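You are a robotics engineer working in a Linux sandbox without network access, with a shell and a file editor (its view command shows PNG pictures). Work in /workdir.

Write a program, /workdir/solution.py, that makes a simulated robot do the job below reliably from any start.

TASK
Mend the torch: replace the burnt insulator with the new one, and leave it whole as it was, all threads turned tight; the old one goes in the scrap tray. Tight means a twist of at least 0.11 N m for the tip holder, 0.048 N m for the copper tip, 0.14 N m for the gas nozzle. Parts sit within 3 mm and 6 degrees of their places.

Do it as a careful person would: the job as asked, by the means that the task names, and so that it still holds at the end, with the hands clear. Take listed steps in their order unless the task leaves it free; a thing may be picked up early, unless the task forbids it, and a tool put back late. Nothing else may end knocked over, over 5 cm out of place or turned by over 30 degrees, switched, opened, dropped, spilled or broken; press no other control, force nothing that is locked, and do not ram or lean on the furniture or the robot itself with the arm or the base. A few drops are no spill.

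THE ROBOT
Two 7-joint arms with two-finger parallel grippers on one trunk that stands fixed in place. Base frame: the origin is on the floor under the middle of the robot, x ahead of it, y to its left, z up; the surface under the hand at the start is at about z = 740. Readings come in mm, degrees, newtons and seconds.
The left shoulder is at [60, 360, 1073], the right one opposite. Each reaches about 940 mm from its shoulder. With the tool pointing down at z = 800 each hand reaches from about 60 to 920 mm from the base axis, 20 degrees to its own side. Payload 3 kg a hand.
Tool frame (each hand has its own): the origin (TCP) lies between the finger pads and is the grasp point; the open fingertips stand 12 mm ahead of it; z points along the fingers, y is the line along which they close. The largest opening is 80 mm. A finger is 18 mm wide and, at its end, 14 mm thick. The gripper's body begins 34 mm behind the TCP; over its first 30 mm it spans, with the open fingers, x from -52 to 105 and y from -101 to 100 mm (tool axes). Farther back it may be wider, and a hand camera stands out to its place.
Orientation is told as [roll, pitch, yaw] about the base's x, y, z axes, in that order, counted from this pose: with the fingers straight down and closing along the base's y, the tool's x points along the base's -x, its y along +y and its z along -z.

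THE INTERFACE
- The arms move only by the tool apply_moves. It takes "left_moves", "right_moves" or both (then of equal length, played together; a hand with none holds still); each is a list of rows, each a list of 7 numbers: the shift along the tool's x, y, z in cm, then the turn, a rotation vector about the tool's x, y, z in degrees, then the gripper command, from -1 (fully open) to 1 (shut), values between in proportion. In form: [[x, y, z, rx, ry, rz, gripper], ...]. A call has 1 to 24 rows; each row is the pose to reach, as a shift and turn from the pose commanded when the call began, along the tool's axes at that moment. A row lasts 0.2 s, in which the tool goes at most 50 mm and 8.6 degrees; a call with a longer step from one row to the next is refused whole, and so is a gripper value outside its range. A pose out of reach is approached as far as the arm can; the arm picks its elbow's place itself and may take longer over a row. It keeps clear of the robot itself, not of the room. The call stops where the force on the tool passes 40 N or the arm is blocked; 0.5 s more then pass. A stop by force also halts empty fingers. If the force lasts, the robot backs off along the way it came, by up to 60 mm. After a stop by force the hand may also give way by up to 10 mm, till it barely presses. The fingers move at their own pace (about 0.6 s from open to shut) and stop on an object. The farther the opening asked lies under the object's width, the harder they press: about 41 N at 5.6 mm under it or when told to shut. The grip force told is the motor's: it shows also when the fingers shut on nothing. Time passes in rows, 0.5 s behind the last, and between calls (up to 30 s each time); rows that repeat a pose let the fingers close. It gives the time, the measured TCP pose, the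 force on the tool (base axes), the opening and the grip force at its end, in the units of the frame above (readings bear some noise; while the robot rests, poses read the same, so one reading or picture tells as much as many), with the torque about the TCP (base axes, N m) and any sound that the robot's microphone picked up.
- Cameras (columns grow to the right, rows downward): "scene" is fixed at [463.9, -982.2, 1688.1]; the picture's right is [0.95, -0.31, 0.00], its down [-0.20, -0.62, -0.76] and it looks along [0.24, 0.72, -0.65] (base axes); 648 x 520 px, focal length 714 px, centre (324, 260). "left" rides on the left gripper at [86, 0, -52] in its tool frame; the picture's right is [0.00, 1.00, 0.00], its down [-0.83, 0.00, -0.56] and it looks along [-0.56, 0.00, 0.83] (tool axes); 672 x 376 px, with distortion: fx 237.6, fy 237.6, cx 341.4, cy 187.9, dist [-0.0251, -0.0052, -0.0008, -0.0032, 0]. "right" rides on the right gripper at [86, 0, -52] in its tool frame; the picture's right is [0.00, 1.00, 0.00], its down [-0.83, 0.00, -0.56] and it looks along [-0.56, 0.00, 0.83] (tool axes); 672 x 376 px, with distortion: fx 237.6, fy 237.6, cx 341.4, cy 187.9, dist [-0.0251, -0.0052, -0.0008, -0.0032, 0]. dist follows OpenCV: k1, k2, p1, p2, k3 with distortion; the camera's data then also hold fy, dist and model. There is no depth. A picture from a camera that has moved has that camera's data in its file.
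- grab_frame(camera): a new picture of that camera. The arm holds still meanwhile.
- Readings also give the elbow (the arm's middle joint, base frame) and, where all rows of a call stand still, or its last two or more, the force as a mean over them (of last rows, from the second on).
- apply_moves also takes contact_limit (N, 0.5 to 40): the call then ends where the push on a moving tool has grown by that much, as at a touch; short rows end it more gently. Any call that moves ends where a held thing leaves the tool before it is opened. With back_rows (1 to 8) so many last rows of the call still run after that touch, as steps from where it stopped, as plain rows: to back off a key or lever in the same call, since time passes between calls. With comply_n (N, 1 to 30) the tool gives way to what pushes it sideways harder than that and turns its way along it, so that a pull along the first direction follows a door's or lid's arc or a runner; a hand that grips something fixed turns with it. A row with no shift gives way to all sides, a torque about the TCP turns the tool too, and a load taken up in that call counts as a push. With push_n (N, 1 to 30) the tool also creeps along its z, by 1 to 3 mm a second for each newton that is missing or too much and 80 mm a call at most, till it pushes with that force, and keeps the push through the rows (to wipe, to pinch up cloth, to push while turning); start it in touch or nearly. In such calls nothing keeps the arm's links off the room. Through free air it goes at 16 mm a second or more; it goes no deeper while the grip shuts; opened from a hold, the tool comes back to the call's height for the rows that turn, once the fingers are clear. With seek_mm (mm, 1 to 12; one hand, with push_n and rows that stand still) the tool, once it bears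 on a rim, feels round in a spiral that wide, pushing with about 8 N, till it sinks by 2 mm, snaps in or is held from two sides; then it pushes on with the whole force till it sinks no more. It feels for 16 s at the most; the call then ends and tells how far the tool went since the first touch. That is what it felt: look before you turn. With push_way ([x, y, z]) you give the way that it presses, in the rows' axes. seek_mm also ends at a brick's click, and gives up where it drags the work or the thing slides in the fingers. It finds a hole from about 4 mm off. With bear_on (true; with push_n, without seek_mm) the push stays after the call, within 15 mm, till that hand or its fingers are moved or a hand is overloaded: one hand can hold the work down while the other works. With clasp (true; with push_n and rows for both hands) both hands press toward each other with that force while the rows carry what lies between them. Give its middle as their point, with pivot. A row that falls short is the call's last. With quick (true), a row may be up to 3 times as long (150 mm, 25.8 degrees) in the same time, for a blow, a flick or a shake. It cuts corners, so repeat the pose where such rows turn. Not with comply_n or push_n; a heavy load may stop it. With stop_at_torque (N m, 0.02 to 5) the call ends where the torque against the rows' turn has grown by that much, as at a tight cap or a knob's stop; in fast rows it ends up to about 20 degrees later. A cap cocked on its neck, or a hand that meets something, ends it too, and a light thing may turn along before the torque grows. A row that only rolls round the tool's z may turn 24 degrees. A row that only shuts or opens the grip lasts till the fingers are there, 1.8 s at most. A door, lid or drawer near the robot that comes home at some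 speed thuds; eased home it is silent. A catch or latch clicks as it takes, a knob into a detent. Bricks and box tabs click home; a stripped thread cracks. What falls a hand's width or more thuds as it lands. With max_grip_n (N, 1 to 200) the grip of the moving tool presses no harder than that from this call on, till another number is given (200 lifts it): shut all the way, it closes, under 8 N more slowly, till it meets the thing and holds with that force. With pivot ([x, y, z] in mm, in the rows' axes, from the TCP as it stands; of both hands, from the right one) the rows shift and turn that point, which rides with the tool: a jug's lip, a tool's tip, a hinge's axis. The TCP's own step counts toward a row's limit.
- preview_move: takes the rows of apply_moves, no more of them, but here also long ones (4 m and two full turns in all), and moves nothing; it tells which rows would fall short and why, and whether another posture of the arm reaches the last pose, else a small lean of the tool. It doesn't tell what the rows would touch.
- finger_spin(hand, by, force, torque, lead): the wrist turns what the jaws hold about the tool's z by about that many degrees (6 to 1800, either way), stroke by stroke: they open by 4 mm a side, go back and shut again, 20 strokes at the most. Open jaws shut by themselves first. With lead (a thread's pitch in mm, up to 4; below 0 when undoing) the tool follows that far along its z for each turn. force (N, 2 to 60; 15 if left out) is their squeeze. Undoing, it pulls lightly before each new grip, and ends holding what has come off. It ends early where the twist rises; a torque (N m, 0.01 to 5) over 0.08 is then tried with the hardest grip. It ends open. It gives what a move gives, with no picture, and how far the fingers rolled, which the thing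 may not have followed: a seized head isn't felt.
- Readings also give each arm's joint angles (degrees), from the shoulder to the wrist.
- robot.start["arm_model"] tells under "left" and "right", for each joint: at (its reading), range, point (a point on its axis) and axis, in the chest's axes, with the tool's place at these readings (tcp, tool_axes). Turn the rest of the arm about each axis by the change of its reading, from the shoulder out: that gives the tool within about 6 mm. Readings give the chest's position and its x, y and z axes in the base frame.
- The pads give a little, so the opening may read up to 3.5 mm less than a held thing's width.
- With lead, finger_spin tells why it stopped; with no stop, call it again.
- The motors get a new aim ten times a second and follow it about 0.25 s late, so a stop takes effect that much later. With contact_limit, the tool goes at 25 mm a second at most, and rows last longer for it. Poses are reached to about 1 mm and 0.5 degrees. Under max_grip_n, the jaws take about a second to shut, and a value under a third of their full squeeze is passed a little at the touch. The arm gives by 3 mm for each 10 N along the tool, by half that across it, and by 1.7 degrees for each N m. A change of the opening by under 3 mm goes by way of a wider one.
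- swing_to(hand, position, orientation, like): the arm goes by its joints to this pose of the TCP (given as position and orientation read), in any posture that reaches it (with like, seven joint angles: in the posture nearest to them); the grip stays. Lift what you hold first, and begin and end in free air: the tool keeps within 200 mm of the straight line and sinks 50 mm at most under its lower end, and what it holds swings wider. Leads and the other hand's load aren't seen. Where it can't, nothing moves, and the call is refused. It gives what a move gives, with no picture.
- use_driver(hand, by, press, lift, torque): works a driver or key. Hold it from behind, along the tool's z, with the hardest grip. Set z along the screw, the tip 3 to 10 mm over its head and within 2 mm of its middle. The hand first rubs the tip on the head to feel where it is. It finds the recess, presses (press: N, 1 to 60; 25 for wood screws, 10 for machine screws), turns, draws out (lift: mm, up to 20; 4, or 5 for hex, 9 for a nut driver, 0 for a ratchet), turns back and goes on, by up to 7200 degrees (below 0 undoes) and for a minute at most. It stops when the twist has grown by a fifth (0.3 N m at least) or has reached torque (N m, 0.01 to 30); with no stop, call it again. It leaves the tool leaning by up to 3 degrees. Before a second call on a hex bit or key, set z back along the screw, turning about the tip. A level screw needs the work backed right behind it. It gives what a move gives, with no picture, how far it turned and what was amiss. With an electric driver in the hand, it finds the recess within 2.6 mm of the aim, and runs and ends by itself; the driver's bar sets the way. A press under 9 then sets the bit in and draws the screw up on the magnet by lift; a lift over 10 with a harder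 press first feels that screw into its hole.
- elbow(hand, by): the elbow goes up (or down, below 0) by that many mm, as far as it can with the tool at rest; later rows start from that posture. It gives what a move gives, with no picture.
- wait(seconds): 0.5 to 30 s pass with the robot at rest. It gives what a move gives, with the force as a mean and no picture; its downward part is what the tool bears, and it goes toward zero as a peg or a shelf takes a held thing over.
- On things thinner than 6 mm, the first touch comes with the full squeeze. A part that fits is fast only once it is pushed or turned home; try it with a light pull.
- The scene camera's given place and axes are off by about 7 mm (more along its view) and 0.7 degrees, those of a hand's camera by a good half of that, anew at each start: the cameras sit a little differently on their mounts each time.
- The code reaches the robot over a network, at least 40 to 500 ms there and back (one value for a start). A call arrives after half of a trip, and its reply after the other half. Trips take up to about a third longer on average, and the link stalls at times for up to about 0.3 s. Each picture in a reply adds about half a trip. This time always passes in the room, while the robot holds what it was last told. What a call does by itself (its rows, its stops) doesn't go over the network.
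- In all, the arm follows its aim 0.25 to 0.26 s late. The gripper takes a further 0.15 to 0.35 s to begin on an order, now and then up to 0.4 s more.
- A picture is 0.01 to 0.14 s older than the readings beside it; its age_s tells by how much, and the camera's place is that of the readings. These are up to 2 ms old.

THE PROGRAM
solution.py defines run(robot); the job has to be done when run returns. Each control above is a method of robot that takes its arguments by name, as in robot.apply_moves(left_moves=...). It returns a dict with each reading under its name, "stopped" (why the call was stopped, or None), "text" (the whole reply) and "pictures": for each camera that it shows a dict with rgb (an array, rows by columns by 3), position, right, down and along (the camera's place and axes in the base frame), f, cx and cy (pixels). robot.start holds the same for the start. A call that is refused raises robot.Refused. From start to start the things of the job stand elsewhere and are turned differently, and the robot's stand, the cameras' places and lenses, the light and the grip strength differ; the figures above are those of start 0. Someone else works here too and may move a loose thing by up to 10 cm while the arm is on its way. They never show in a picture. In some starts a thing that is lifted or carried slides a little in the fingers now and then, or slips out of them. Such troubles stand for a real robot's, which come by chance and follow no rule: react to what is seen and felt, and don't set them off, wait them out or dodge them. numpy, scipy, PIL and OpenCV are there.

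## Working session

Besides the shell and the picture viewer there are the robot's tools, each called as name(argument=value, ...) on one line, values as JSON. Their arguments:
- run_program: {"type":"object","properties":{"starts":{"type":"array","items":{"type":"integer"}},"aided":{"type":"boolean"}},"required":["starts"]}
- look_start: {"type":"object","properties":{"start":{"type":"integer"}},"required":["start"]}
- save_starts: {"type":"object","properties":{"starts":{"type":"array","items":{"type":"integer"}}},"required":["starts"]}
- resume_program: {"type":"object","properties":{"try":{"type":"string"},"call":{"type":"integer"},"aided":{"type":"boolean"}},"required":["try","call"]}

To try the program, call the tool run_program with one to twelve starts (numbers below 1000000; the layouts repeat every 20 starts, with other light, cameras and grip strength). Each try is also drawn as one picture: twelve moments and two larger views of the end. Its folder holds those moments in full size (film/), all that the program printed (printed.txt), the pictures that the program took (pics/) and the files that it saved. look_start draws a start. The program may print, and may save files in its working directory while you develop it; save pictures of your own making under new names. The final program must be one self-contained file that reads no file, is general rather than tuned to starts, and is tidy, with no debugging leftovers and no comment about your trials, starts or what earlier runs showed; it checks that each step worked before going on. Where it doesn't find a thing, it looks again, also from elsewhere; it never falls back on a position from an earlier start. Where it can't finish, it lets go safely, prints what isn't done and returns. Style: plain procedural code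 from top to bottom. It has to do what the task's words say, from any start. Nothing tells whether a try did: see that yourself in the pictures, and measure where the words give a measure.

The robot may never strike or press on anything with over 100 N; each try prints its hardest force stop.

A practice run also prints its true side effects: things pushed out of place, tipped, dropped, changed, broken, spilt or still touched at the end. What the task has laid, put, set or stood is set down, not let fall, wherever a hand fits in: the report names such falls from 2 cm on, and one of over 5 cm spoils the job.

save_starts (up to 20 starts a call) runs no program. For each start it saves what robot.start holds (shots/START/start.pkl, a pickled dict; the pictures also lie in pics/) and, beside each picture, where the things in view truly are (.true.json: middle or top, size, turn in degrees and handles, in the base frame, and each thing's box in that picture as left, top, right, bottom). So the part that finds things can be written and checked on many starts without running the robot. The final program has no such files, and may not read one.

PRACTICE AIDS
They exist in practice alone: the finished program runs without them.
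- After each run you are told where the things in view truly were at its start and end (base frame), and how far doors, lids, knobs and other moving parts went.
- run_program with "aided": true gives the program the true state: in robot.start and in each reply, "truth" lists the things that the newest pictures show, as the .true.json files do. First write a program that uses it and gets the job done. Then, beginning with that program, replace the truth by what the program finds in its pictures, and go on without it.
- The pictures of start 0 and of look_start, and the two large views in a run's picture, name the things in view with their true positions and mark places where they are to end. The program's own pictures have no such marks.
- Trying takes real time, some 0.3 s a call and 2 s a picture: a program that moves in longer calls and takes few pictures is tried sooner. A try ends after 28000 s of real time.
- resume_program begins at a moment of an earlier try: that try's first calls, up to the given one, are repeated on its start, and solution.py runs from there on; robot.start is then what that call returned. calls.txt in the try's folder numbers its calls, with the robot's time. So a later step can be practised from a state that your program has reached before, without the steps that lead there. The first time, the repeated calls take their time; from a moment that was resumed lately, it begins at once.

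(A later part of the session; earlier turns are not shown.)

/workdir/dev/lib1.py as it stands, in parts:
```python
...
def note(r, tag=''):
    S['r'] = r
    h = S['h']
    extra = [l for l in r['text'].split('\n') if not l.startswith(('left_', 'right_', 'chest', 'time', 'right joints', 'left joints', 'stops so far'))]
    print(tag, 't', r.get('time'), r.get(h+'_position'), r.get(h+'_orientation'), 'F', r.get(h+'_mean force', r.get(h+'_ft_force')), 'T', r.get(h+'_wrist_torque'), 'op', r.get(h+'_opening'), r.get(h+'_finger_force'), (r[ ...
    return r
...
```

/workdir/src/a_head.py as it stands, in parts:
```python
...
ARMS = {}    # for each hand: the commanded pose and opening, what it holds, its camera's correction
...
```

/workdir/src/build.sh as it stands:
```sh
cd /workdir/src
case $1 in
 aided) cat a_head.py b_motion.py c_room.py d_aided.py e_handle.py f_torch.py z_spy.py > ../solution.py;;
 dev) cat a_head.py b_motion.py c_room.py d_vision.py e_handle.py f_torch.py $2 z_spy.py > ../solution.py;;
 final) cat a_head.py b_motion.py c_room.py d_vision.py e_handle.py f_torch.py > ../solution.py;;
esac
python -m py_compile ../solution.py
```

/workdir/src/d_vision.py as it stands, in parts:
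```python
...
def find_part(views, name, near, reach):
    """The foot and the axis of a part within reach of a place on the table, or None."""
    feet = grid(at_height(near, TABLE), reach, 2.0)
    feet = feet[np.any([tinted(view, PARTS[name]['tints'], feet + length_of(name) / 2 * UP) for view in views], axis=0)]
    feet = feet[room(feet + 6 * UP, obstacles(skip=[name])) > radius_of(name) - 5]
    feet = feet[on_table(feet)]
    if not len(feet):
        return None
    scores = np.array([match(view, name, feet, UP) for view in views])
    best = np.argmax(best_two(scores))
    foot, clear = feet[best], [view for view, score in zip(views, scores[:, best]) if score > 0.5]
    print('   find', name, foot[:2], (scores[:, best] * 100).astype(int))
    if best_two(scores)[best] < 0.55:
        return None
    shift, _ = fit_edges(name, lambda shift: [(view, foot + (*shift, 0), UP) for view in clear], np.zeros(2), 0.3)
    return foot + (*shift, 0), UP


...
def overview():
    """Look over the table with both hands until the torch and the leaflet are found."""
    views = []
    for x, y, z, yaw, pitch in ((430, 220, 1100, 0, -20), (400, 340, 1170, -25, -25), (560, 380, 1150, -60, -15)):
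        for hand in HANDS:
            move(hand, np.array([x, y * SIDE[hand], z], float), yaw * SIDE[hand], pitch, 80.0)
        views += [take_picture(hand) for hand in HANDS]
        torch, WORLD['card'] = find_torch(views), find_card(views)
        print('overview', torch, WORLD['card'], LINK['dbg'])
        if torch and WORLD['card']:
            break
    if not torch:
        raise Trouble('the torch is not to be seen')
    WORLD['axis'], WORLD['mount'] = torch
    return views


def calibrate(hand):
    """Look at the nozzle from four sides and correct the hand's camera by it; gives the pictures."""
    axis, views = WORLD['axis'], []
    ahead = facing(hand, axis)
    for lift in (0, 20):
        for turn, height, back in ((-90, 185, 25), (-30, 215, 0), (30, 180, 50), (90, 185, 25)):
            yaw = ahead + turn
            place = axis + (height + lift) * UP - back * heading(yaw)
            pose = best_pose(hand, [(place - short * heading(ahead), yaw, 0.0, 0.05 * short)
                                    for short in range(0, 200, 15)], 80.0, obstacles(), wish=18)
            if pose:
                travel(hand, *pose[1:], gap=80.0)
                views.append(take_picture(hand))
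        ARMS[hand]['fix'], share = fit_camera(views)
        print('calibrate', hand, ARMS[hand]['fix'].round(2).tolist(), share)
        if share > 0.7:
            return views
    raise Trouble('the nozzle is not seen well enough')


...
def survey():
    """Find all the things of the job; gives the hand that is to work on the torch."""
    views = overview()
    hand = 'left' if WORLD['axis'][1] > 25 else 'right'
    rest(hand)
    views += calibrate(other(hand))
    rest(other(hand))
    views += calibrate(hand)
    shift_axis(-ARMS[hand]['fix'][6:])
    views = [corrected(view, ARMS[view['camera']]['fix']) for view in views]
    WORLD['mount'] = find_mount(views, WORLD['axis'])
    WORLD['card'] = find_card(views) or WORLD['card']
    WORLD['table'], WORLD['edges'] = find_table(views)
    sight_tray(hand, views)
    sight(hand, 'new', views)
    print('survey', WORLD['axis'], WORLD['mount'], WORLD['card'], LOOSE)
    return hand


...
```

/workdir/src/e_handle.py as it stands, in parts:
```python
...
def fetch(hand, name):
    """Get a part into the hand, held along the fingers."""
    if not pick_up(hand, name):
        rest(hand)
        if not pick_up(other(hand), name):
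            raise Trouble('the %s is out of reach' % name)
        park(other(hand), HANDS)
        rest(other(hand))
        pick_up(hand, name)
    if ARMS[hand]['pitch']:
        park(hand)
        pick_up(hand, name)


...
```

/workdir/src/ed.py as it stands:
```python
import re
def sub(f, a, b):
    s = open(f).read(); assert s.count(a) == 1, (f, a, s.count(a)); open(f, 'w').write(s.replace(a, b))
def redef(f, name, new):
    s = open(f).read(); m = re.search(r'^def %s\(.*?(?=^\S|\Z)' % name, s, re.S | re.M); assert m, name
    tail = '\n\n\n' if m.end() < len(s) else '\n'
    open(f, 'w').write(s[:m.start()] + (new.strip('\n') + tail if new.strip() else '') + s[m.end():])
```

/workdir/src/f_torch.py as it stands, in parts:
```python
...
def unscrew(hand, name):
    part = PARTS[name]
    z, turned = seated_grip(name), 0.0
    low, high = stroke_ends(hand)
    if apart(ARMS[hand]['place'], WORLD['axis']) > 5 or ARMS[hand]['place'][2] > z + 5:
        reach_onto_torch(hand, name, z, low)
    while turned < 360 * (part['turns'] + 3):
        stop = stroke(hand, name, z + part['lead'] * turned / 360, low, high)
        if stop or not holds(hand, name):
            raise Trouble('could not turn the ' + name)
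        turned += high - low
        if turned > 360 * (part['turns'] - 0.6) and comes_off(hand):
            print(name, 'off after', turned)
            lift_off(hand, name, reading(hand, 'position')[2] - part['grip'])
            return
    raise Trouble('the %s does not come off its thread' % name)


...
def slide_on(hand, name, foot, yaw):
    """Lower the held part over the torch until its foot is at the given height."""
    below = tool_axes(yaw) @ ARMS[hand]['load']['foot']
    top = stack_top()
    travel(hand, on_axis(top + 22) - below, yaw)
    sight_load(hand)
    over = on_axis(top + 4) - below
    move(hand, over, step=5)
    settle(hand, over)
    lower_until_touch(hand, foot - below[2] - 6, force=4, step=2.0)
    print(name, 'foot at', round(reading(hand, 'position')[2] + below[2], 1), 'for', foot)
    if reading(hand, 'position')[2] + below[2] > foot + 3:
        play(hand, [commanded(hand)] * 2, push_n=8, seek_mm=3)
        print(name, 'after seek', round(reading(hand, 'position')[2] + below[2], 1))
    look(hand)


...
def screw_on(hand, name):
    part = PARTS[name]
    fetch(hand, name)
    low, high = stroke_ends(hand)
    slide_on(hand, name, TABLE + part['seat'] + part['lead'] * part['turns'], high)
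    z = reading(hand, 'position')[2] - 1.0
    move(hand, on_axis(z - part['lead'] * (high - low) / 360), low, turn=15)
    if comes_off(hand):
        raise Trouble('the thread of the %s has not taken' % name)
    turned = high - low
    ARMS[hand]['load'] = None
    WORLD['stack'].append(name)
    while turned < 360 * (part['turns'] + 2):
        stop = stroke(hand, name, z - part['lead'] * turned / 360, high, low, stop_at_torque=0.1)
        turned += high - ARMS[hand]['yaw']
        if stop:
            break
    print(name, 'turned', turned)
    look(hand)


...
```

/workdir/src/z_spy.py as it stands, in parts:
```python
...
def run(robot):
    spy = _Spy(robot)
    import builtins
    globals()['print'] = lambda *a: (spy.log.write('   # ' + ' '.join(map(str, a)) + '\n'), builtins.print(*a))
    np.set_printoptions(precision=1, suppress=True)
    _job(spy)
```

```bash
cd /workdir; awk '/holder turned/{f=1} f' runs/023_start11/log.txt | grep -v "PIC" | cut -c1-150 | sed -n '8,20p'; echo; awk '/after seek/{f=1} f' runs/023_start11/log.txt | grep -v PIC| cut -c1-190 | sed -n '4,24p'; echo;  awk '/after seek/{f=1} f' runs/023_start3/log.txt | grep -v PIC| cut -c1-190 | sed -n '4,18p'
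```

```text
156 364 r turn_tight<tighten_holder [760.2, -49.4, 846.9] [0.0, -47.2, 66.8] F[1.4, 0.4, 0.5] T0.25 op18.2/53  
157 365 r mean_twist<turn_tight<tighten_holder [760.2, -49.4, 846.9] [0.0, -47.2, 66.6] F[1.4, -0.2, 0.8] T0.13 op18.5/53  
158 366 r mean_twist<turn_tight<tighten_holder [760.2, -49.4, 846.9] [0.0, -47.2, 66.5] F[0.1, -0.1, 1.4] T0.13 op18.0/53  
159 367 r turn_tight<tighten_holder [760.3, -49.3, 846.9] [0.0, -47.2, 64.4] F[1.3, -0.6, 0.3] T0.26 op18.3/54  
160 368 r mean_twist<turn_tight<tighten_holder [760.3, -49.3, 846.9] [0.0, -47.3, 64.1] F[0.5, -0.9, 1.0] T0.22 op18.3/53  
161 369 r mean_twist<turn_tight<tighten_holder [760.3, -49.3, 846.9] [0.0, -47.3, 64.0] F[1.0, -0.5, 0.2] T0.06 op18.3/53  
162 370 r turn_tight<tighten_holder [760.4, -49.1, 846.9] [-0.1, -47.3, 62.0] F[2.3, 1.4, 0.2] T0.29 op18.3/53  
163 371 r mean_twist<turn_tight<tighten_holder [760.4, -49.1, 846.9] [0.0, -47.3, 61.8] F[1.0, 1.0, -0.7] T0.17 op18.3/53  
164 372 r mean_twist<turn_tight<tighten_holder [760.4, -49.1, 846.9] [0.0, -47.3, 61.7] F[1.8, 2.8, 0.0] T0.11 op18.3/53  
   # holder tight True 7.5
165 374 r set_gap<tighten_holder [759.5, -50.5, 846.5] [0.0, -47.3, 61.2] F[0.3, -0.2, -0.3] T-0.02 op30.3/0  
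166 376 r tighten_holder [738.1, -88.7, 915.9] [-0.1, -47.3, 61.2] F[-0.1, -0.3, -1.2] T0.04 op30.3/0  
168 378 r travel<reach_onto_torch<tighten_tip [760.3, -50.4, 921.1] [0.0, -0.3, 53.9] F[0.1, -0.5, 0.2] T0.00 op28.5/0  

202 426 r travel<pick_up<fetch [760.5, -49.9, 912.3] [0.1, -0.1, 23.7] F[0.3, -0.6, -0.3] T-0.03 op32.1/0  
203 428 r travel<pick_up<fetch [559.4, -71.1, 912.2] [-0.1, -0.3, 30.0] F[-0.2, -0.4, 0.3] T0.00 op58.0/0  
204 429 r travel<pick_up<fetch [559.6, -71.1, 867.8] [-0.1, -0.1, 30.0] F[-0.6, 0.2, 0.6] T-0.02 op58.0/0  
   #    find nozzle [559.1 -70.5] [69]
206 431 r pick_up<fetch<screw_on [559.8, -70.7, 842.8] [-0.1, -0.2, 30.0] F[0.2, 0.5, -0.3] T0.03 op42.1/0  
207 434 r pick_up<fetch<screw_on [558.9, -70.0, 799.6] [-0.1, -0.2, 30.0] F[-0.1, 0.3, -0.2] T-0.04 op42.1/0  
208 436 r set_gap<pick_up<fetch [559.0, -70.2, 799.7] [-0.1, -0.2, 30.0] F[0.7, 0.0, 0.2] T0.05 op28.0/26  
209 437 r pick_up<fetch<screw_on [558.3, -70.8, 828.7] [0.0, 0.2, 30.0] F[-0.2, -0.5, -0.7] T0.00 op28.0/26  
211 439 r travel<park<fetch [579.7, -100.3, 830.3] [0.0, -0.1, 31.5] F[-0.3, 0.6, -1.9] T0.01 op28.0/27  
213 441 r set_down<park<fetch [579.9, -99.8, 807.4] [-0.1, -0.1, 31.5] F[-0.4, -0.9, -1.8] T-0.01 op28.0/26  
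214 443 r lower_until_touch<set_down<park [580.6, -99.6, 799.4] [0.0, -0.1, 31.5] F[-0.9, 0.0, 0.4] T-0.02 op28.0/26 row 9 : F changed by as much as was asked; the commanded pos 
215 445 r set_gap<let_go<set_down [580.6, -99.6, 799.4] [0.0, -0.1, 31.5] F[-0.2, -0.1, -0.7] T-0.02 op40.2/0  
216 446 r let_go<set_down<park [580.0, -100.7, 862.1] [0.0, -0.1, 31.4] F[1.2, -0.7, -0.1] T0.00 op40.2/0  
   #    find nozzle [582. -98.] [69]
218 448 r travel<pick_up<fetch [580.8, -100.0, 867.9] [0.0, 0.0, 26.5] F[0.0, 0.6, -0.5] T0.00 op57.7/0  
   #    find nozzle [580.7 -99.3] [69]
220 450 r pick_up<fetch<screw_on [580.7, -99.6, 842.3] [0.0, 0.1, 26.5] F[0.4, 0.5, 0.1] T-0.03 op42.0/0  
221 453 r pick_up<fetch<screw_on [581.5, -99.3, 799.7] [0.0, 0.1, 26.5] F[0.6, -0.5, -0.3] T-0.02 op42.0/0  
222 455 r set_gap<pick_up<fetch [581.4, -99.2, 799.4] [0.0, 0.1, 26.5] F[0.1, 0.0, 0.4] T0.01 op28.2/27  
223 456 r pick_up<fetch<screw_on [580.7, -99.8, 828.8] [0.0, 0.1, 26.5] F[0.0, 0.1, -1.9] T0.01 op28.2/27  
225 458 r travel<slide_on<screw_on [581.2, -99.9, 979.8] [0.0, 0.1, 26.5] F[0.1, 1.0, -0.7] T0.01 op28.2/28  

262 498 r travel<pick_up<fetch [808.2, -99.7, 912.6] [-0.1, -0.4, 19.2] F[-0.9, 0.9, -0.8] T-0.02 op32.5/0  
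263 500 r travel<pick_up<fetch [627.9, -251.3, 910.2] [-0.1, -0.2, 11.0] F[-0.2, 0.1, -0.3] T-0.01 op58.0/0  
264 501 r travel<pick_up<fetch [629.1, -251.6, 868.0] [-0.2, 0.1, 11.0] F[-0.8, 1.1, -0.4] T0.03 op58.0/0  
   #    find nozzle [ 629.5 -250.5] [69]
266 503 r pick_up<fetch<screw_on [630.0, -251.8, 842.6] [0.2, 0.0, 11.0] F[0.2, -0.4, 0.5] T0.01 op44.3/0  
267 506 r pick_up<fetch<screw_on [630.0, -252.0, 797.5] [0.2, 0.0, 11.0] F[-0.3, 0.5, 0.2] T-0.01 op42.4/0  
268 507 r settle<pick_up<fetch [630.8, -251.7, 797.5] [0.2, 0.0, 11.1] F[0.3, -0.2, 0.1] T0.03 op42.4/0  
269 508 r settle<pick_up<fetch [630.3, -250.2, 798.1] [0.2, 0.0, 11.1] F[-0.2, -0.8, 0.6] T-0.01 op42.4/0  
270 510 r set_gap<pick_up<fetch [630.4, -250.2, 798.1] [0.2, 0.0, 11.1] F[-0.5, -0.2, 0.7] T-0.03 op28.1/25  
271 511 r pick_up<fetch<screw_on [629.5, -251.4, 828.1] [0.2, 0.0, 11.0] F[1.6, -0.4, -1.6] T0.01 op28.1/26  
273 512 r travel<park<fetch [630.9, -249.5, 827.4] [0.2, 0.0, 15.8] F[-0.4, 0.1, -2.0] T-0.02 op28.1/25  
275 514 r set_down<park<fetch [631.3, -249.8, 805.1] [0.2, 0.0, 15.7] F[-0.7, -0.1, -0.8] T-0.03 op28.1/25  
276 517 r lower_until_touch<set_down<park [631.5, -248.4, 797.8] [0.2, 0.0, 15.7] F[0.2, -0.2, -0.1] T-0.01 op28.1/26 row 9 : F changed by as much as was asked; the commanded pos 
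277 518 r set_gap<let_go<set_down [631.5, -248.4, 797.9] [0.2, 0.0, 15.7] F[-0.5, -0.1, -0.3] T0.00 op40.0/0  
278 520 r let_go<set_down<park [631.6, -248.9, 863.0] [0.2, 0.0, 15.7] F[0.7, 0.4, -0.7] T0.00 op40.0/0  
```

```bash
cd /workdir; awk '/^   # tray/{n++} n>=2' runs/023_start4/log.txt | cut -c1-200 | sed -n '6,42p' | sed 's/gnoz.*//'; echo; awk '/tip tight/{f=1} f' runs/023_start4/log.txt | cut -c1-200 | sed -n '8,48p' | sed -E 's/(nins|thol|ctip|bins|stra|llea) \[[^;]*;?//g'
```

```text
117 PIC right scrap | nins [794, -89, 746] y56 t0; ctip [560, -300, 780] y-17 t0; 
118 256 r travel<pick_up<fetch [737.4, 50.3, 821.8] [0.1, 0.2, 21.3] F[-0.1, -0.3, -1.3] T-0.03 op32.6/0  
119 257 r travel<pick_up<fetch [796.0, -90.3, 823.9] [0.2, 0.1, 0.1] F[-0.3, 0.2, -0.7] T-0.01 op50.4/0  
120 258 r travel<pick_up<fetch [795.3, -90.9, 795.6] [0.1, 0.0, 0.2] F[0.1, -0.3, 0.3] T0.00 op50.4/0  
121 PIC right sight<pick_up<fetch | nins [816, -161, 746] y49 t0; ctip [560, -300, 780] y-17 t0; 
   #    find new [ 814.6 -155.2] [96]
   # MOVED new [ 19.8 -65.8   0. ]
122 260 r travel<pick_up<fetch [812.5, -153.7, 797.3] [0.0, 0.0, 25.4] F[0.0, -0.6, 0.1] T-0.04 op50.4/0  
123 PIC right sight<pick_up<fetch | nins [821, -179, 746] y49 t0; ctip [560, -300, 780] y-17 t0; 
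   #    find new [ 820.4 -179.1] [96]
   # MOVED new [  6.1 -23.6   0. ]
124 261 r travel<pick_up<fetch [819.6, -179.4, 796.1] [0.0, 0.1, 13.6] F[0.3, 0.7, -0.2] T-0.01 op50.4/0  
125 PIC right sight<pick_up<fetch | nins [821, -179, 746] y49 t0; ctip [560, -300, 780] y-17 t0; 
   #    find new [ 820.4 -178.6] [95]
126 263 r pick_up<fetch<put_on [819.3, -179.2, 771.0] [0.1, 0.2, 13.5] F[0.8, 0.5, -0.9] T0.00 op33.2/0  
127 264 r pick_up<fetch<put_on [819.3, -177.4, 756.5] [0.1, 0.2, 13.5] F[-0.1, 0.1, 0.1] T-0.02 op33.2/0  
128 265 r settle<pick_up<fetch [819.3, -177.6, 755.6] [0.1, 0.2, 13.5] F[-0.1, -0.1, -0.2] T-0.05 op33.2/0  
129 266 r settle<pick_up<fetch [819.8, -177.8, 755.1] [0.1, 0.2, 13.5] F[-0.7, 0.6, -0.1] T0.01 op33.2/0  
130 267 r settle<pick_up<fetch [821.1, -178.5, 755.0] [0.1, 0.2, 13.5] F[-1.1, 0.2, -0.5] T0.01 op33.2/0  
131 269 r set_gap<pick_up<fetch [821.1, -178.4, 755.1] [0.1, 0.2, 13.5] F[0.0, 0.0, 0.3] T0.01 op19.1/26  
132 270 r pick_up<fetch<put_on [819.8, -178.3, 785.4] [0.1, 0.2, 13.5] F[-0.2, -0.2, 0.0] T-0.02 op19.1/26  
133 PIC right sight_load<pick_up<fetch | nins [819, -178, 776] y49 t0; ctip [560, -300, 780] y-17 t0; 
134 272 r travel<slide_on<put_on [820.2, -176.4, 860.5] [0.0, 0.0, 13.5] F[0.4, 0.2, 0.2] T-0.01 op19.1/27  
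135 274 r travel<slide_on<put_on [710.6, -50.4, 873.1] [-0.1, -0.1, 25.3] F[0.7, -0.8, 0.1] T0.01 op19.1/27  
136 PIC right sight_load<slide_on<put_on | nins [710, -50, 864] y61 t0; ctip [560, -300, 780] y-17 t0; 
137 275 r slide_on<put_on [711.4, -50.6, 857.0] [0.0, -0.1, 25.4] F[-0.3, 0.3, 0.5] T-0.02 op19.1/26  
138 276 r settle<slide_on<put_on [711.7, -50.7, 855.9] [0.0, -0.1, 25.4] F[0.1, -0.7, 0.1] T0.03 op19.1/27  
139 277 r settle<slide_on<put_on [711.7, -50.6, 856.0] [0.0, -0.1, 25.4] F[0.1, -0.1, -0.1] T0.01 op19.1/27  
140 278 r settle<slide_on<put_on [709.3, -50.1, 857.9] [0.0, -0.1, 25.4] F[-0.3, -0.3, 0.8] T-0.01 op19.1/27  
141 279 r settle<slide_on<put_on [710.2, -49.6, 857.9] [0.0, -0.1, 25.4] F[-0.7, 0.1, 0.3] T0.01 op19.1/26  
142 281 r lower_until_touch<slide_on<put_on [709.6, -49.8, 845.3] [0.0, -0.1, 25.4] F[1.2, -0.7, -0.1] T-0.01 op19.1/26 row 8 : F changed by as much as was asked; the commanded pos 
   # new foot at 830.2 for 818.0
143 289 r slide_on<put_on [710.7, -49.1, 833.7] [-0.3, 0.0, 25.2] F[-0.6, -2.9, 0.9] T-0.02 op19.1/26 row 2 : it sank and bears again, or is held from two sides;  ['the right tool went since the first
   # new after seek 818.6
144 PIC right slide_on<put_on | nins [710, -49, 824] y61 t0; ctip [560, -300, 780] y-17 t0; 
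145 290 r set_gap<let_go<put_on [710.2, -48.2, 832.3] [0.2, -0.1, 25.2] F[0.2, -0.6, -0.1] T-0.01 op32.2/0  
146 292 r let_go<put_on [711.7, -48.8, 869.0] [0.2, -0.1, 25.2] F[-0.7, 0.0, -0.2] T0.00 op32.2/0  

242 435 r pick_up<fetch<put_on [530.1, -151.9, 777.0] [-0.2, 0.2, 24.3] F[-1.1, 0.1, -0.6] T0.03 op34.1/0  
243 436 r settle<pick_up<fetch [530.2, -151.5, 776.0] [-0.2, 0.2, 24.3] F[0.6, 0.1, 0.2] T-0.02 op34.1/0  
244 438 r pick_up<fetch<put_on [530.2, -151.8, 755.6] [-0.2, 0.2, 24.3] F[0.0, 0.5, 0.0] T-0.05 op34.1/0  
245 440 r set_gap<pick_up<fetch [530.2, -151.8, 755.4] [-0.2, 0.2, 24.3] F[0.3, 0.4, 0.7] T-0.01 op18.9/26  
246 441 r pick_up<fetch<put_on [531.1, -151.7, 784.7] [-0.2, 0.1, 24.3] F[0.2, 0.9, 0.2] T-0.01 op18.9/27  
247 PIC right sight_load<pick_up<fetch |  gdif [531, -152, 777] y-84 t0;  gnoz [560, 1, 781] y-163 t0; 
248 443 r travel<slide_on<put_on [529.5, -152.7, 935.5] [-0.2, 0.2, 24.3] F[0.2, 0.5, -0.4] T0.00 op18.9/27  
249 446 r travel<slide_on<put_on [707.9, -52.6, 936.6] [-0.3, -0.1, 25.8] F[0.2, -0.4, -0.3] T0.02 op18.9/27  
250 446 r travel<slide_on<put_on [709.5, -51.8, 922.9] [-0.2, -0.1, 25.7] F[0.6, 0.1, 0.9] T0.01 op18.9/27  
251 PIC right sight_load<slide_on<put_on |  gdif [709, -52, 912] y-83 t0;   gnoz [560, 1, 781] y-163 t0; 
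   # SLID diffuser [ 0.8 -0.9  3. ] 0 pic 251
252 448 r slide_on<put_on [710.1, -51.9, 905.4] [-0.2, -0.1, 25.8] F[-0.4, -0.5, 0.5] T-0.02 op18.9/27  
253 452 r lower_until_touch<slide_on<put_on [710.2, -51.0, 875.2] [-0.2, 0.0, 25.8] F[0.3, 0.3, 0.5] T0.01 op18.9/27 row 18 : F changed by as much as was asked; the commanded po 
   # diffuser foot at 859.8 for 842.0
254 458 r slide_on<put_on [709.7, -50.8, 859.9] [-0.2, -0.5, 25.8] F[0.6, 1.1, 1.0] T-0.02 op18.9/27 row 2 : it sank and bears again, or is held from two sides;  ['the right tool went since the first 
   # diffuser after seek 844.5
255 PIC right slide_on<put_on |  gdif [710, -51, 849] y-83 t0;   gnoz [560, 1, 781] y-163 t0; 
   # SLID diffuser [ 0.2 -1.3  3. ] -1 pic 255
256 460 r set_gap<let_go<put_on [709.2, -51.0, 859.9] [-0.2, -0.5, 25.7] F[0.6, 0.3, -0.2] T0.01 op32.3/0  
257 461 r let_go<put_on [709.3, -50.2, 899.7] [-0.2, -0.5, 25.7] F[-0.3, -0.2, -0.5] T0.02 op32.3/0  
258 PIC right put_on |  gdif [710, -51, 849] y-82 t0;   gnoz [560, 1, 781] y-163 t0;  st
259 462 r travel<pick_up<fetch [708.6, -49.3, 926.0] [-0.2, -0.5, 25.7] F[1.2, -0.2, -0.4] T-0.03 op32.3/0  
260 464 r travel<pick_up<fetch [559.9, -0.1, 925.1] [-0.3, 0.0, 36.0] F[-0.2, -0.4, -1.0] T0.01 op57.9/0  
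261 465 r travel<pick_up<fetch [558.6, -0.5, 865.1] [-0.2, 0.2, 36.0] F[0.4, -0.4, 0.0] T0.00 op57.9/0  
262 PIC right sight<pick_up<fetch |  gdif [710, -51, 849] y-82 t0;   gnoz [560, 1, 781] y-163 t0; 
   #    find nozzle [559.6   1.8] [70]
263 466 r pick_up<fetch<screw_on [557.3, 0.1, 841.7] [-0.3, -0.2, 36.0] F[-0.2, 1.0, -0.6] T-0.01 op44.1/0  
264 468 r settle<pick_up<fetch [558.5, 0.9, 841.8] [-0.3, -0.2, 36.0] F[0.0, -0.9, 0.0] T0.04 op42.1/0  
265 470 r pick_up<fetch<screw_on [558.9, 1.3, 798.5] [-0.3, -0.2, 36.0] F[-1.5, 0.6, -0.3] T0.01 op42.1/0  
266 472 r set_gap<pick_up<fetch [559.0, 1.3, 798.6] [-0.3, -0.2, 36.0] F[-0.2, 0.0, 0.8] T0.00 op28.3/27  
267 473 r pick_up<fetch<screw_on [559.0, 0.7, 829.7] [-0.2, 0.2, 35.9] F[0.8, -0.1, -2.7] T0.04 op28.3/27  
268 PIC right sight_load<pick_up<fetch |  gdif [710, -51, 849] y-82 t0;   gnoz [559, 1, 812] y-163 t0; 
269 476 r travel<slide_on<screw_on [558.7, 2.8, 978.4] [-0.2, 0.2, 35.9] F[-0.1, -0.7, -1.0] T0.00 op27.9/25  
270 478 r travel<slide_on<screw_on [710.0, -49.4, 979.8] [0.0, -0.1, 115.0] F[-0.1, -0.8, -1.7] T0.02 op27.9/25  
271 479 r travel<slide_on<screw_on [710.4, -49.7, 966.0] [0.0, 0.0, 115.5] F[-0.3, 0.1, -1.6] T-0.02 op27.9/26  
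272 PIC right sight_load<slide_on<screw_on |  gdif [710, -51, 849] y-82 t0;   gnoz [710, -49, 949] y-79 t0; 
273 480 r slide_on<screw_on [709.8, -50.4, 947.7] [0.0, 0.0, 115.5] F[-0.1, 0.2, -1.8] T0.00 op27.9/25  
274 482 r settle<slide_on<screw_on [710.8, -50.1, 947.9] [0.0, 0.0, 115.5] F[-0.2, 0.2, -2.0] T0.00 op27.9/26  
275 487 r lower_until_touch<slide_on<screw_on [710.8, -52.1, 901.3] [0.1, 0.0, 115.5] F[-0.7, -0.6, -1.6] T0.02 op27.9/26  
276 491 r lower_until_touch<slide_on<screw_on [710.2, -50.6, 872.6] [0.0, 0.0, 115.5] F[0.7, 0.4, -2.0] T-0.01 op27.9/25 row 16 : F changed by as much as was asked; the commanded po 
   # nozzle foot at 814.0 for 812.0
```

```bash
cd /workdir/src; python - <<'E'
from ed import *
sub('e_handle.py',"    if ARMS[hand]['pitch']:","    if abs(ARMS[hand]['pitch']) > 2:")
sub('d_vision.py',"    print('   find', name, foot[:2], (scores[:, best] * 100).astype(int))\n","    note('find', name, foot[:2], (scores[:, best] * 100).astype(int))\n")
for f in ('d_vision.py','f_torch.py'):
    s=open(f).read()
    for k in ("'overview'","'calibrate'","'tray'","'survey'","'axis'","name, 'off after'","name, 'turned'"): s=s.replace("print("+k,"note("+k)
    open(f,'w').write(s)
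sub('z_spy.py',"    np.set_printoptions","    globals()['note'] = lambda *a: spy.log.write('   # ' + ' '.join(map(str, a)) + '\\n')\n    np.set_printoptions")
sub('f_torch.py',"    print(name, 'foot at'","    note(name, 'foot at'")
sub('f_torch.py',"print(name, 'after seek'","note(name, 'after seek'")
for k in ('nozzle','holder','tip'): sub('f_torch.py',"print('%s tight'"%k,"note('%s tight'"%k)
E
bash build.sh dev && echo ok
```

```text
ok
```

run_program(starts=[12,13,14,15,16,17,19,20,21,22,24,26], aided=true)

```text
start 12: the program ran to its end; ended at 376 s after 160 calls; force stops 1, the hardest at 40 N; side effects: none; picture: runs/024_start12/film.png
truly, at the start (base frame, mm): new insulator middle [576.0, 104.0, 746.0], turned -116.0 degrees; gas nozzle middle [610.0, 50.0, 847.0], turned -90.0 degrees; scrap top [452.0, 168.0, 744.0], turned 99.0 degrees; scrap tray middle [452.0, 168.0, 755.0], turned 99.0 degrees
truly, at the end (base frame, mm): new insulator middle [610.0, 50.0, 824.0], turned 43.0 degrees; gas diffuser middle [430.0, -40.0, 747.0], turned -114.0 degrees; tip holder middle [610.0, 50.0, 844.0], turned 93.0 degrees; copper tip middle [610.0, 50.0, 870.0], turned 93.0 degrees; gas nozzle middle [691.0, 195.0, 781.0], turned -169.0 degrees; burnt insulator middle [454.0, 168.0, 750.0], turned -77.0 degrees; scrap top [452.0, 168.0, 744.0], turned 99.0 degrees; scrap tray middle [452.0, 168.0, 755.0], turned 99.0 degrees; leaflet middle [899.0, 61.0, 873.0], turned -97.0 degrees
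SLID nozzle [ 0.5  2.2 28.9] 3 pic 41
SLID nozzle [ 0.4  2.5 27.9] 4 pic 45
SLID holder [1.6 0.3 1.7] 0 pic 89
TROUBLE the left hand did not get through: out of reach

start 13: the program ran to its end; ended at 634 s after 280 calls; force stops 0; side effects: none; picture: runs/024_start13/film.png
truly, at the start (base frame, mm): new insulator middle [737.0, -1.0, 746.0], turned -120.0 degrees; gas nozzle middle [710.0, -100.0, 847.0], turned -90.0 degrees; scrap top [553.0, -159.0, 744.0], turned -72.0 degrees; scrap tray middle [553.0, -159.0, 755.0], turned -72.0 degrees; leaflet middle [932.0, -190.0, 873.0], turned -104.0 degrees
truly, at the end (base frame, mm): new insulator middle [710.0, -100.0, 824.0], turned -127.0 degrees; copper tip middle [710.0, -100.0, 870.0], turned 74.0 degrees; gas nozzle middle [710.0, -100.0, 847.0], turned -83.0 degrees; burnt insulator middle [554.0, -159.0, 750.0], turned -99.0 degrees; scrap top [553.0, -159.0, 744.0], turned -72.0 degrees
DONE

start 14: the program ran to its end; ended at 530 s after 264 calls; force stops 0; side effects: none; picture: runs/024_start14/film.png
truly, at the start (base frame, mm): new insulator middle [523.0, 176.0, 746.0], turned -168.0 degrees; gas nozzle middle [660.0, 50.0, 847.0], turned -90.0 degrees; scrap top [630.0, 233.0, 744.0], turned -86.0 degrees; scrap tray middle [630.0, 233.0, 755.0], turned -86.0 degrees; leaflet middle [897.0, -28.0, 873.0], turned -76.0 degrees
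truly, at the end (base frame, mm): copper tip middle [660.0, 50.0, 870.0], turned -102.0 degrees; gas nozzle middle [660.0, 50.0, 847.0], turned -99.0 degrees; burnt insulator middle [631.0, 231.0, 750.0], turned -81.0 degrees; scrap top [630.0, 233.0, 744.0], turned -86.0 degrees
SLID diffuser [-0.   0.1  4.3] 0 pic 211
DONE

start 15: the program ran to its end; ended at 580 s after 276 calls; force stops 0; side effects: none; picture: runs/024_start15/film.png
truly, at the start (base frame, mm): new insulator middle [648.0, -36.0, 746.0], turned 90.0 degrees; copper tip middle [760.0, -100.0, 870.0], turned -90.0 degrees; gas nozzle middle [760.0, -100.0, 847.0], turned -90.0 degrees; scrap top [842.0, -73.0, 744.0], turned -123.0 degrees
truly, at the end (base frame, mm): new insulator middle [760.0, -101.0, 824.0], turned 80.0 degrees; copper tip middle [760.0, -100.0, 870.0], turned 86.0 degrees; gas nozzle middle [760.0, -100.0, 847.0], turned -85.0 degrees; burnt insulator middle [842.0, -72.0, 750.0], turned 65.0 degrees; scrap top [842.0, -73.0, 744.0], turned -123.0 degrees
SLID nozzle [-0.  -0.2  4.5] -1 pic 241
DONE

start 16: the program ran to its end; ended at 534 s after 284 calls; force stops 0; side effects: none; picture: runs/024_start16/film.png
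truly, at the start (base frame, mm): new insulator middle [597.0, -99.0, 746.0], turned -41.0 degrees; gas nozzle middle [710.0, -100.0, 847.0], turned -90.0 degrees; scrap top [775.0, -5.0, 744.0], turned -122.0 degrees; scrap tray middle [775.0, -5.0, 755.0], turned -122.0 degrees
truly, at the end (base frame, mm): new insulator middle [710.0, -101.0, 824.0], turned -37.0 degrees; copper tip middle [710.0, -100.0, 870.0], turned 70.0 degrees; gas nozzle middle [710.0, -100.0, 847.0], turned -84.0 degrees; burnt insulator middle [776.0, -5.0, 750.0], turned -110.0 degrees; scrap top [775.0, -5.0, 744.0], turned -122.0 degrees
DONE

start 17: the program ran to its end; ended at 545 s after 278 calls; force stops 0; side effects: none; picture: runs/024_start17/film.png
truly, at the start (base frame, mm): new insulator middle [501.0, -104.0, 746.0], turned -55.0 degrees; gas nozzle middle [660.0, -100.0, 847.0], turned -90.0 degrees; scrap top [588.0, -1.0, 744.0], turned -115.0 degrees; scrap tray middle [588.0, -1.0, 755.0], turned -115.0 degrees
truly, at the end (base frame, mm): new insulator middle [660.0, -100.0, 824.0], turned -63.0 degrees; copper tip middle [660.0, -100.0, 870.0], turned 57.0 degrees; gas nozzle middle [660.0, -100.0, 847.0], turned -82.0 degrees; burnt insulator middle [589.0, -4.0, 750.0], turned -133.0 degrees; scrap top [588.0, -1.0, 744.0], turned -115.0 degrees
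SLID holder [-0.4 -0.4  2.2] 0 pic 85
SLID holder [ 2.4  0.3 -0.9] 0 pic 131
DONE

start 19: the program crashed; ended at 566 s after 254 calls; force stops 0; side effects: tn nozzle is still touched; picture: runs/024_start19/film.png
truly, at the start (base frame, mm): new insulator middle [664.0, 97.0, 746.0], turned -13.0 degrees; gas nozzle middle [710.0, 50.0, 847.0], turned -90.0 degrees; scrap top [574.0, 57.0, 744.0], turned 106.0 degrees; scrap tray middle [574.0, 57.0, 755.0], turned 106.0 degrees
truly, at the end (base frame, mm): copper tip middle [710.0, 50.0, 870.0], turned -103.0 degrees; gas nozzle middle [710.0, 50.0, 847.0], turned -85.0 degrees; burnt insulator middle [575.0, 57.0, 750.0], turned -71.0 degrees; scrap top [574.0, 57.0, 744.0], turned 106.0 degrees; scrap tray middle [574.0, 57.0, 755.0], turned 106.0 degrees; leaflet middle [948.0, -17.0, 873.0], turned -95.0 degrees
SLID holder [ 0.2 -0.1  2.3] 0 pic 84
SLID nozzle [ 0.8 -0.5 25.6] 0 pic 234
SLID nozzle [ 0.9  0.4 25.6] 0 pic 238
SLID nozzle [ 0.5 -0.1 26.5] -1 pic 244
Traceback (most recent call last):
  File "solution.py", line 1185, in run
    _job(spy)
    ~~~~^^^^^
  File "solution.py", line 1138, in run
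    tighten_nozzle(hand)
    ~~~~~~~~~~~~~~^^^^^^
  File "solution.py", line 1084, in tighten_nozzle
    stroke(hand, 'nozzle', seated_grip('nozzle'), high, high)
    ~~~~~~^^^^^^^^^^^^^^^^^^^^^^^^^^^^^^^^^^^^^^^^^^^^^^^^^^^
  File "solution.py", line 963, in stroke
    return play(hand, [opened] * 2 + straight(opened, ready, 10, 23) + [shut] * 2 + straight(shut, turned, 10, 23),
  File "solution.py", line 107, in play
    reply = LINK['reply'] = LINK['robot'].apply_moves(**{hand + '_moves': rows}, **options)
                            ~~~~~~~~~~~~~~~~~~~~~~~~~^^^^^^^^^^^^^^^^^^^^^^^^^^^^^^^^^^^^^^
  File "solution.py", line 1160, in call
    r = getattr(s.r, name)(**kw); s.n += 1
Refused: row 3 steps farther than a row can; nothing moved

start 20: the program ran to its end; ended at 626 s after 310 calls; force stops 0; side effects: none; picture: runs/024_start20/film.png
truly, at the start (base frame, mm): new insulator middle [674.0, -246.0, 746.0], turned 96.0 degrees; copper tip middle [760.0, -100.0, 870.0], turned -90.0 degrees; gas nozzle middle [760.0, -100.0, 847.0], turned -90.0 degrees; scrap top [766.0, 59.0, 744.0], turned -178.0 degrees
truly, at the end (base frame, mm): new insulator middle [760.0, -101.0, 824.0], turned 93.0 degrees; copper tip middle [760.0, -100.0, 870.0], turned 78.0 degrees; gas nozzle middle [760.0, -100.0, 847.0], turned -82.0 degrees; burnt insulator middle [767.0, 60.0, 750.0], turned -79.0 degrees; scrap top [766.0, 59.0, 744.0], turned -178.0 degrees
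MOVED diffuser [-67.5   4.7   0. ]
DONE

start 21: the program ran to its end; ended at 552 s after 294 calls; force stops 1, the hardest at 40 N; side effects: none; picture: runs/024_start21/film.png
truly, at the start (base frame, mm): new insulator middle [841.0, 0.0, 746.0], turned 108.0 degrees; gas nozzle middle [810.0, -100.0, 847.0], turned -90.0 degrees; scrap top [713.0, -59.0, 744.0], turned -86.0 degrees
truly, at the end (base frame, mm): new insulator middle [810.0, -100.0, 824.0], turned -84.0 degrees; copper tip middle [810.0, -100.0, 870.0], turned 76.0 degrees; gas nozzle middle [810.0, -100.0, 847.0], turned -83.0 degrees; burnt insulator middle [714.0, -58.0, 750.0], turned -79.0 degrees; scrap top [713.0, -59.0, 744.0], turned -86.0 degrees
DONE

start 22: the program ran to its end; ended at 533 s after 289 calls; force stops 0; side effects: none; picture: runs/024_start22/film.png
truly, at the start (base frame, mm): new insulator middle [535.0, -206.0, 746.0], turned 121.0 degrees; gas nozzle middle [760.0, -100.0, 847.0], turned -90.0 degrees; scrap top [676.0, -79.0, 744.0], turned 70.0 degrees
truly, at the end (base frame, mm): copper tip middle [760.0, -100.0, 870.0], turned 77.0 degrees; gas nozzle middle [760.0, -100.0, 847.0], turned -82.0 degrees; burnt insulator middle [677.0, -77.0, 750.0], turned -125.0 degrees; scrap top [676.0, -79.0, 744.0], turned 70.0 degrees
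MOVED diffuser [-29.  -37.4   0. ]
DONE

start 24: the program ran to its end; ended at 555 s after 286 calls; force stops 0; side effects: none; picture: runs/024_start24/film.png
truly, at the start (base frame, mm): new insulator middle [794.0, -89.0, 746.0], turned 56.0 degrees; gas nozzle middle [710.0, -50.0, 847.0], turned -90.0 degrees; scrap top [739.0, 54.0, 744.0], turned 112.0 degrees; scrap tray middle [739.0, 54.0, 755.0], turned 112.0 degrees
truly, at the end (base frame, mm): new insulator middle [710.0, -50.0, 824.0], turned -97.0 degrees; copper tip middle [710.0, -50.0, 870.0], turned 69.0 degrees; gas nozzle middle [710.0, -50.0, 847.0], turned -84.0 degrees; burnt insulator middle [740.0, 54.0, 750.0], turned -94.0 degrees; scrap top [739.0, 54.0, 744.0], turned 112.0 degrees
SLID holder [-1.5 -0.4  2.1] 0 pic 85
SLID holder [-1.3 -1.   2.2] 0 pic 88
MOVED new [-15.1 -63.7   0. ]
DONE

start 26: the program ran to its end; ended at 530 s after 281 calls; force stops 0; side effects: none; picture: runs/024_start26/film.png
truly, at the start (base frame, mm): new insulator middle [567.0, -152.0, 746.0], turned 29.0 degrees; gas nozzle middle [710.0, 0.0, 847.0], turned -90.0 degrees; scrap top [708.0, 74.0, 744.0], turned -166.0 degrees; scrap tray middle [708.0, 74.0, 755.0], turned -166.0 degrees
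truly, at the end (base frame, mm): copper tip middle [710.0, 0.0, 870.0], turned 17.0 degrees; gas nozzle middle [710.0, 0.0, 847.0], turned -83.0 degrees; burnt insulator middle [709.0, 73.0, 750.0], turned -170.0 degrees; scrap top [708.0, 74.0, 744.0], turned -166.0 degrees
DONE
```

```bash
cd /workdir; F='s/(nins|thol|ctip|bins|stra|llea|gdif) \[[^;]*;?//g'; sed -n '/nozzle off after/,/find nozzle/p' runs/024_start12/log.txt | cut -c1-210 | sed -E "$F"; echo ...; tail -12 runs/024_start12/log.txt | cut -c1-330 | sed -E "$F"; echo; grep -B4 -A3 "passed its limit" runs/024_start21/log.txt | cut -c1-230| sed -E "$F"; echo; tail -42 runs/024_start19/log.txt | head -26 | cut -c1-200| sed -E "$F"
```

```text
   # nozzle off after 1080.0
 40 114 l lift_off<unscrew [609.8, 50.2, 966.4] [-0.1, 0.0, 60.6] F[0.4, -0.1, -3.0] T0.02 op23.5/39  
 41 PIC left sight_load |     gnoz [608, 51, 920] y-88 t3;  
   # SLID nozzle [ 0.5  2.2 28.9] 3 pic 41
 42 116 l travel<park [609.5, 50.4, 979.1] [0.0, 0.0, 60.6] F[-0.7, -0.1, -0.7] T-0.02 op23.5/39  
 43 118 l travel<park [689.8, 189.4, 979.5] [0.2, 0.0, -20.0] F[-0.2, 0.2, -1.3] T0.03 op23.5/39  
 44 120 l travel<park [690.3, 190.6, 829.4] [0.3, 0.0, -19.8] F[0.0, -0.1, -2.7] T-0.06 op23.5/39  
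 45 PIC left sight_load<park |    gnoz [691, 193, 784] y-169 t4;  
   # SLID nozzle [ 0.4  2.5 27.9] 4 pic 45
 46 122 l set_down<park [690.9, 190.7, 828.0] [0.3, 0.0, -19.8] F[0.7, -0.3, -0.1] T0.02 op23.5/39 row 2 : F changed by as much as was asked; the commanded pos 
 47 123 l lower_until_touch<set_down<park [689.3, 190.7, 828.0] [0.3, 0.0, -19.8] F[-0.3, 1.2, 0.1] T-0.02 op23.5/39 row 3 : F changed by as much as was asked; the commanded pos 
 48 125 l set_gap<let_go<set_down [689.3, 190.7, 828.0] [0.2, 0.0, -19.8] F[-0.1, 1.0, -0.3] T0.01 op40.5/0  
 49 127 l let_go<set_down<park [688.4, 190.2, 890.0] [0.3, 0.0, -19.8] F[0.9, -0.7, -0.8] T0.05 op40.5/0  
 50 PIC left sight<park |     gnoz [691, 195, 781] y-169 t0;  
   # find nozzle [694. 194.] [60]
...
151 362 l stroke<screw_on [610.1, 49.9, 854.5] [0.0, 0.0, -119.7] F[4.8, 1.5, 1.0] T-0.02 op11.9/39  
152 367 l stroke<screw_on [610.0, 49.7, 854.5] [0.0, 0.3, 60.6] F[0.1, -0.8, 0.4] T-0.03 op11.9/39 row 11 : F passed its limit at 40 N (the readings are from a 
   # holder turned 1799.9928058562978
153 PIC left screw_on |    gnoz [691, 195, 781] y-169 t0;  
154 369 l set_gap<leave_torch<tighten_holder [610.0, 49.8, 854.5] [0.0, 0.3, 60.6] F[0.4, -0.7, -0.1] T-0.03 op27.0/0  
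155 371 l leave_torch<tighten_holder [609.3, 50.5, 926.0] [0.0, 0.2, 60.6] F[-0.2, 0.1, -0.5] T-0.01 op27.0/0  
156 372 l travel<tighten_holder [609.4, 50.5, 932.1] [-0.1, 0.3, 60.6] F[0.6, 0.1, -0.5] T-0.02 op27.0/0  
157 375 l travel<tighten_holder [599.6, 47.7, 931.2] [-0.1, -9.8, 127.5] F[0.7, -0.3, 0.3] T0.00 op29.7/0  ['left hand out of reach, approached as far as the arm can: row 9 (row 9: joint 2, 7 at its end (1 is at the shoulder); short by 1.0 mm and 4.0 degrees)']
   # TROUBLE the left hand did not get through: out of reach
158 PIC left  |     gnoz [691, 195, 781] y-169 t0;  
159 PIC right  |     gnoz [691, 195, 781] y-169 t0;  
160 PIC scene  |     gnoz [691, 195, 781] y-169 t0;  

270 520 r stroke<screw_on [809.9, -100.0, 864.2] [0.1, 0.2, -71.0] F[-1.8, 1.5, -0.4] T0.00 op28.0/38  
271 526 r stroke<screw_on [809.7, -99.8, 864.1] [0.1, -0.1, -55.4] F[-0.4, 1.6, -0.4] T0.05 op27.9/38 row 20 : the torque grew by the amount asked; the commanded  
   # nozzle turned 1064.5150287213646
272 PIC right screw_on |   gnoz [810, -100, 847] y-70 t0;  
273 527 r stroke<tighten_nozzle [809.1, -100.5, 864.4] [-0.3, -0.1, -55.5] F[-0.2, 0.1, 0.3] T0.02 op34.6/0 row 2 : F passed its limit at 40 N (the readings are from af 
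274 529 r turn_tight<tighten_nozzle [809.8, -100.0, 864.4] [0.1, -0.2, -57.8] F[2.4, 2.2, 0.3] T0.03 op28.2/38  
275 529 r turn_tight<tighten_nozzle [809.8, -100.0, 864.3] [0.0, -0.2, -60.1] F[0.6, 1.1, 0.1] T0.20 op28.2/38  
276 530 r mean_twist<turn_tight<tighten_nozzle [809.8, -100.0, 864.3] [0.0, -0.2, -60.1] F[0.8, 0.6, -0.5] T0.21 op28.2/38  

220 484 l lower_until_touch<slide_on<put_on [709.0, 49.7, 857.0] [-0.1, 0.2, -25.5] F[-0.1, -0.5, -0.8] T0.00 op20.0/26  
221 486 l lower_until_touch<slide_on<put_on [709.1, 49.7, 857.0] [-0.1, 0.2, -25.5] F[-0.6, 0.2, 0.1] T0.01 op20.0/26 row 3 : F changed by as much as was asked; the commanded pos 
   # diffuser foot at 841.8 for 842.0
222 PIC left slide_on<put_on |     gnoz [749, 211, 781] y-172 t0; 
223 488 l set_gap<let_go<put_on [709.2, 49.7, 857.0] [-0.1, 0.2, -25.5] F[-0.3, -0.7, -0.5] T-0.01 op31.8/0  
224 489 l let_go<put_on [709.9, 50.4, 897.1] [-0.1, 0.1, -25.5] F[-1.0, 0.7, 0.8] T0.01 op31.8/0  
225 PIC left put_on |     gnoz [749, 211, 781] y-172 t0; 
226 491 l travel<pick_up<fetch [710.4, 50.3, 926.5] [-0.1, 0.2, -25.5] F[-0.2, -0.1, -0.1] T0.00 op31.8/0  
227 492 l travel<pick_up<fetch [748.6, 210.6, 926.8] [-0.3, 0.0, -12.2] F[-0.5, 0.0, 0.1] T-0.03 op57.9/0  
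228 494 l travel<pick_up<fetch [749.1, 209.7, 865.7] [-0.1, 0.0, -12.2] F[0.3, -0.7, 0.8] T0.01 op57.9/0  
229 PIC left sight<pick_up<fetch |     gnoz [749, 211, 781] y-172 t0; 
   # find nozzle [749.5 211. ] [65]
230 496 l pick_up<fetch<screw_on [749.8, 210.6, 841.5] [0.1, -0.1, -12.2] F[-0.5, 0.0, -0.1] T-0.01 op43.8/0  
231 499 l pick_up<fetch<screw_on [749.5, 210.8, 799.3] [0.1, -0.1, -12.2] F[0.4, 0.1, 0.0] T0.03 op41.8/0  
232 501 l set_gap<pick_up<fetch [749.3, 210.8, 799.0] [0.1, -0.1, -12.2] F[0.5, -0.4, -0.5] T0.01 op28.0/28  
233 503 l pick_up<fetch<screw_on [748.9, 211.2, 829.1] [0.0, 0.1, -12.2] F[-1.0, 0.0, -1.7] T-0.02 op23.9/26  
234 PIC left sight_load<pick_up<fetch |     gnoz [748, 211, 786] y-174 t0; 
   # SLID nozzle [ 0.8 -0.5 25.6] 0 pic 234
235 505 l travel<slide_on<screw_on [749.7, 212.0, 979.0] [0.0, 0.1, -12.2] F[0.3, 0.7, -2.4] T0.00 op23.9/26  
236 508 l travel<slide_on<screw_on [710.2, 52.4, 978.7] [0.1, 0.1, 64.1] F[-1.1, 0.2, -0.5] T-0.01 op23.9/26  
237 509 l travel<slide_on<screw_on [709.9, 51.5, 966.1] [0.1, 0.0, 64.6] F[0.0, -0.1, -2.5] T0.03 op23.9/26  
238 PIC left sight_load<slide_on<screw_on |     gnoz [709, 51, 923] y-97 t0; 
   # SLID nozzle [ 0.9  0.4 25.6] 0 pic 238
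239 512 l slide_on<screw_on [710.3, 50.8, 948.0] [0.1, 0.0, 64.6] F[0.0, -0.2, -1.2] T0.00 op23.9/27  
240 513 l settle<slide_on<screw_on [710.1, 49.9, 948.4] [0.0, 0.0, 64.6] F[-0.8, -0.5, -1.6] T0.01 op23.9/26  
241 518 l lower_until_touch<slide_on<screw_on [710.3, 50.1, 900.6] [0.1, 0.0, 64.6] F[-0.7, -0.1, -1.5] T0.01 op24.0/25  
```

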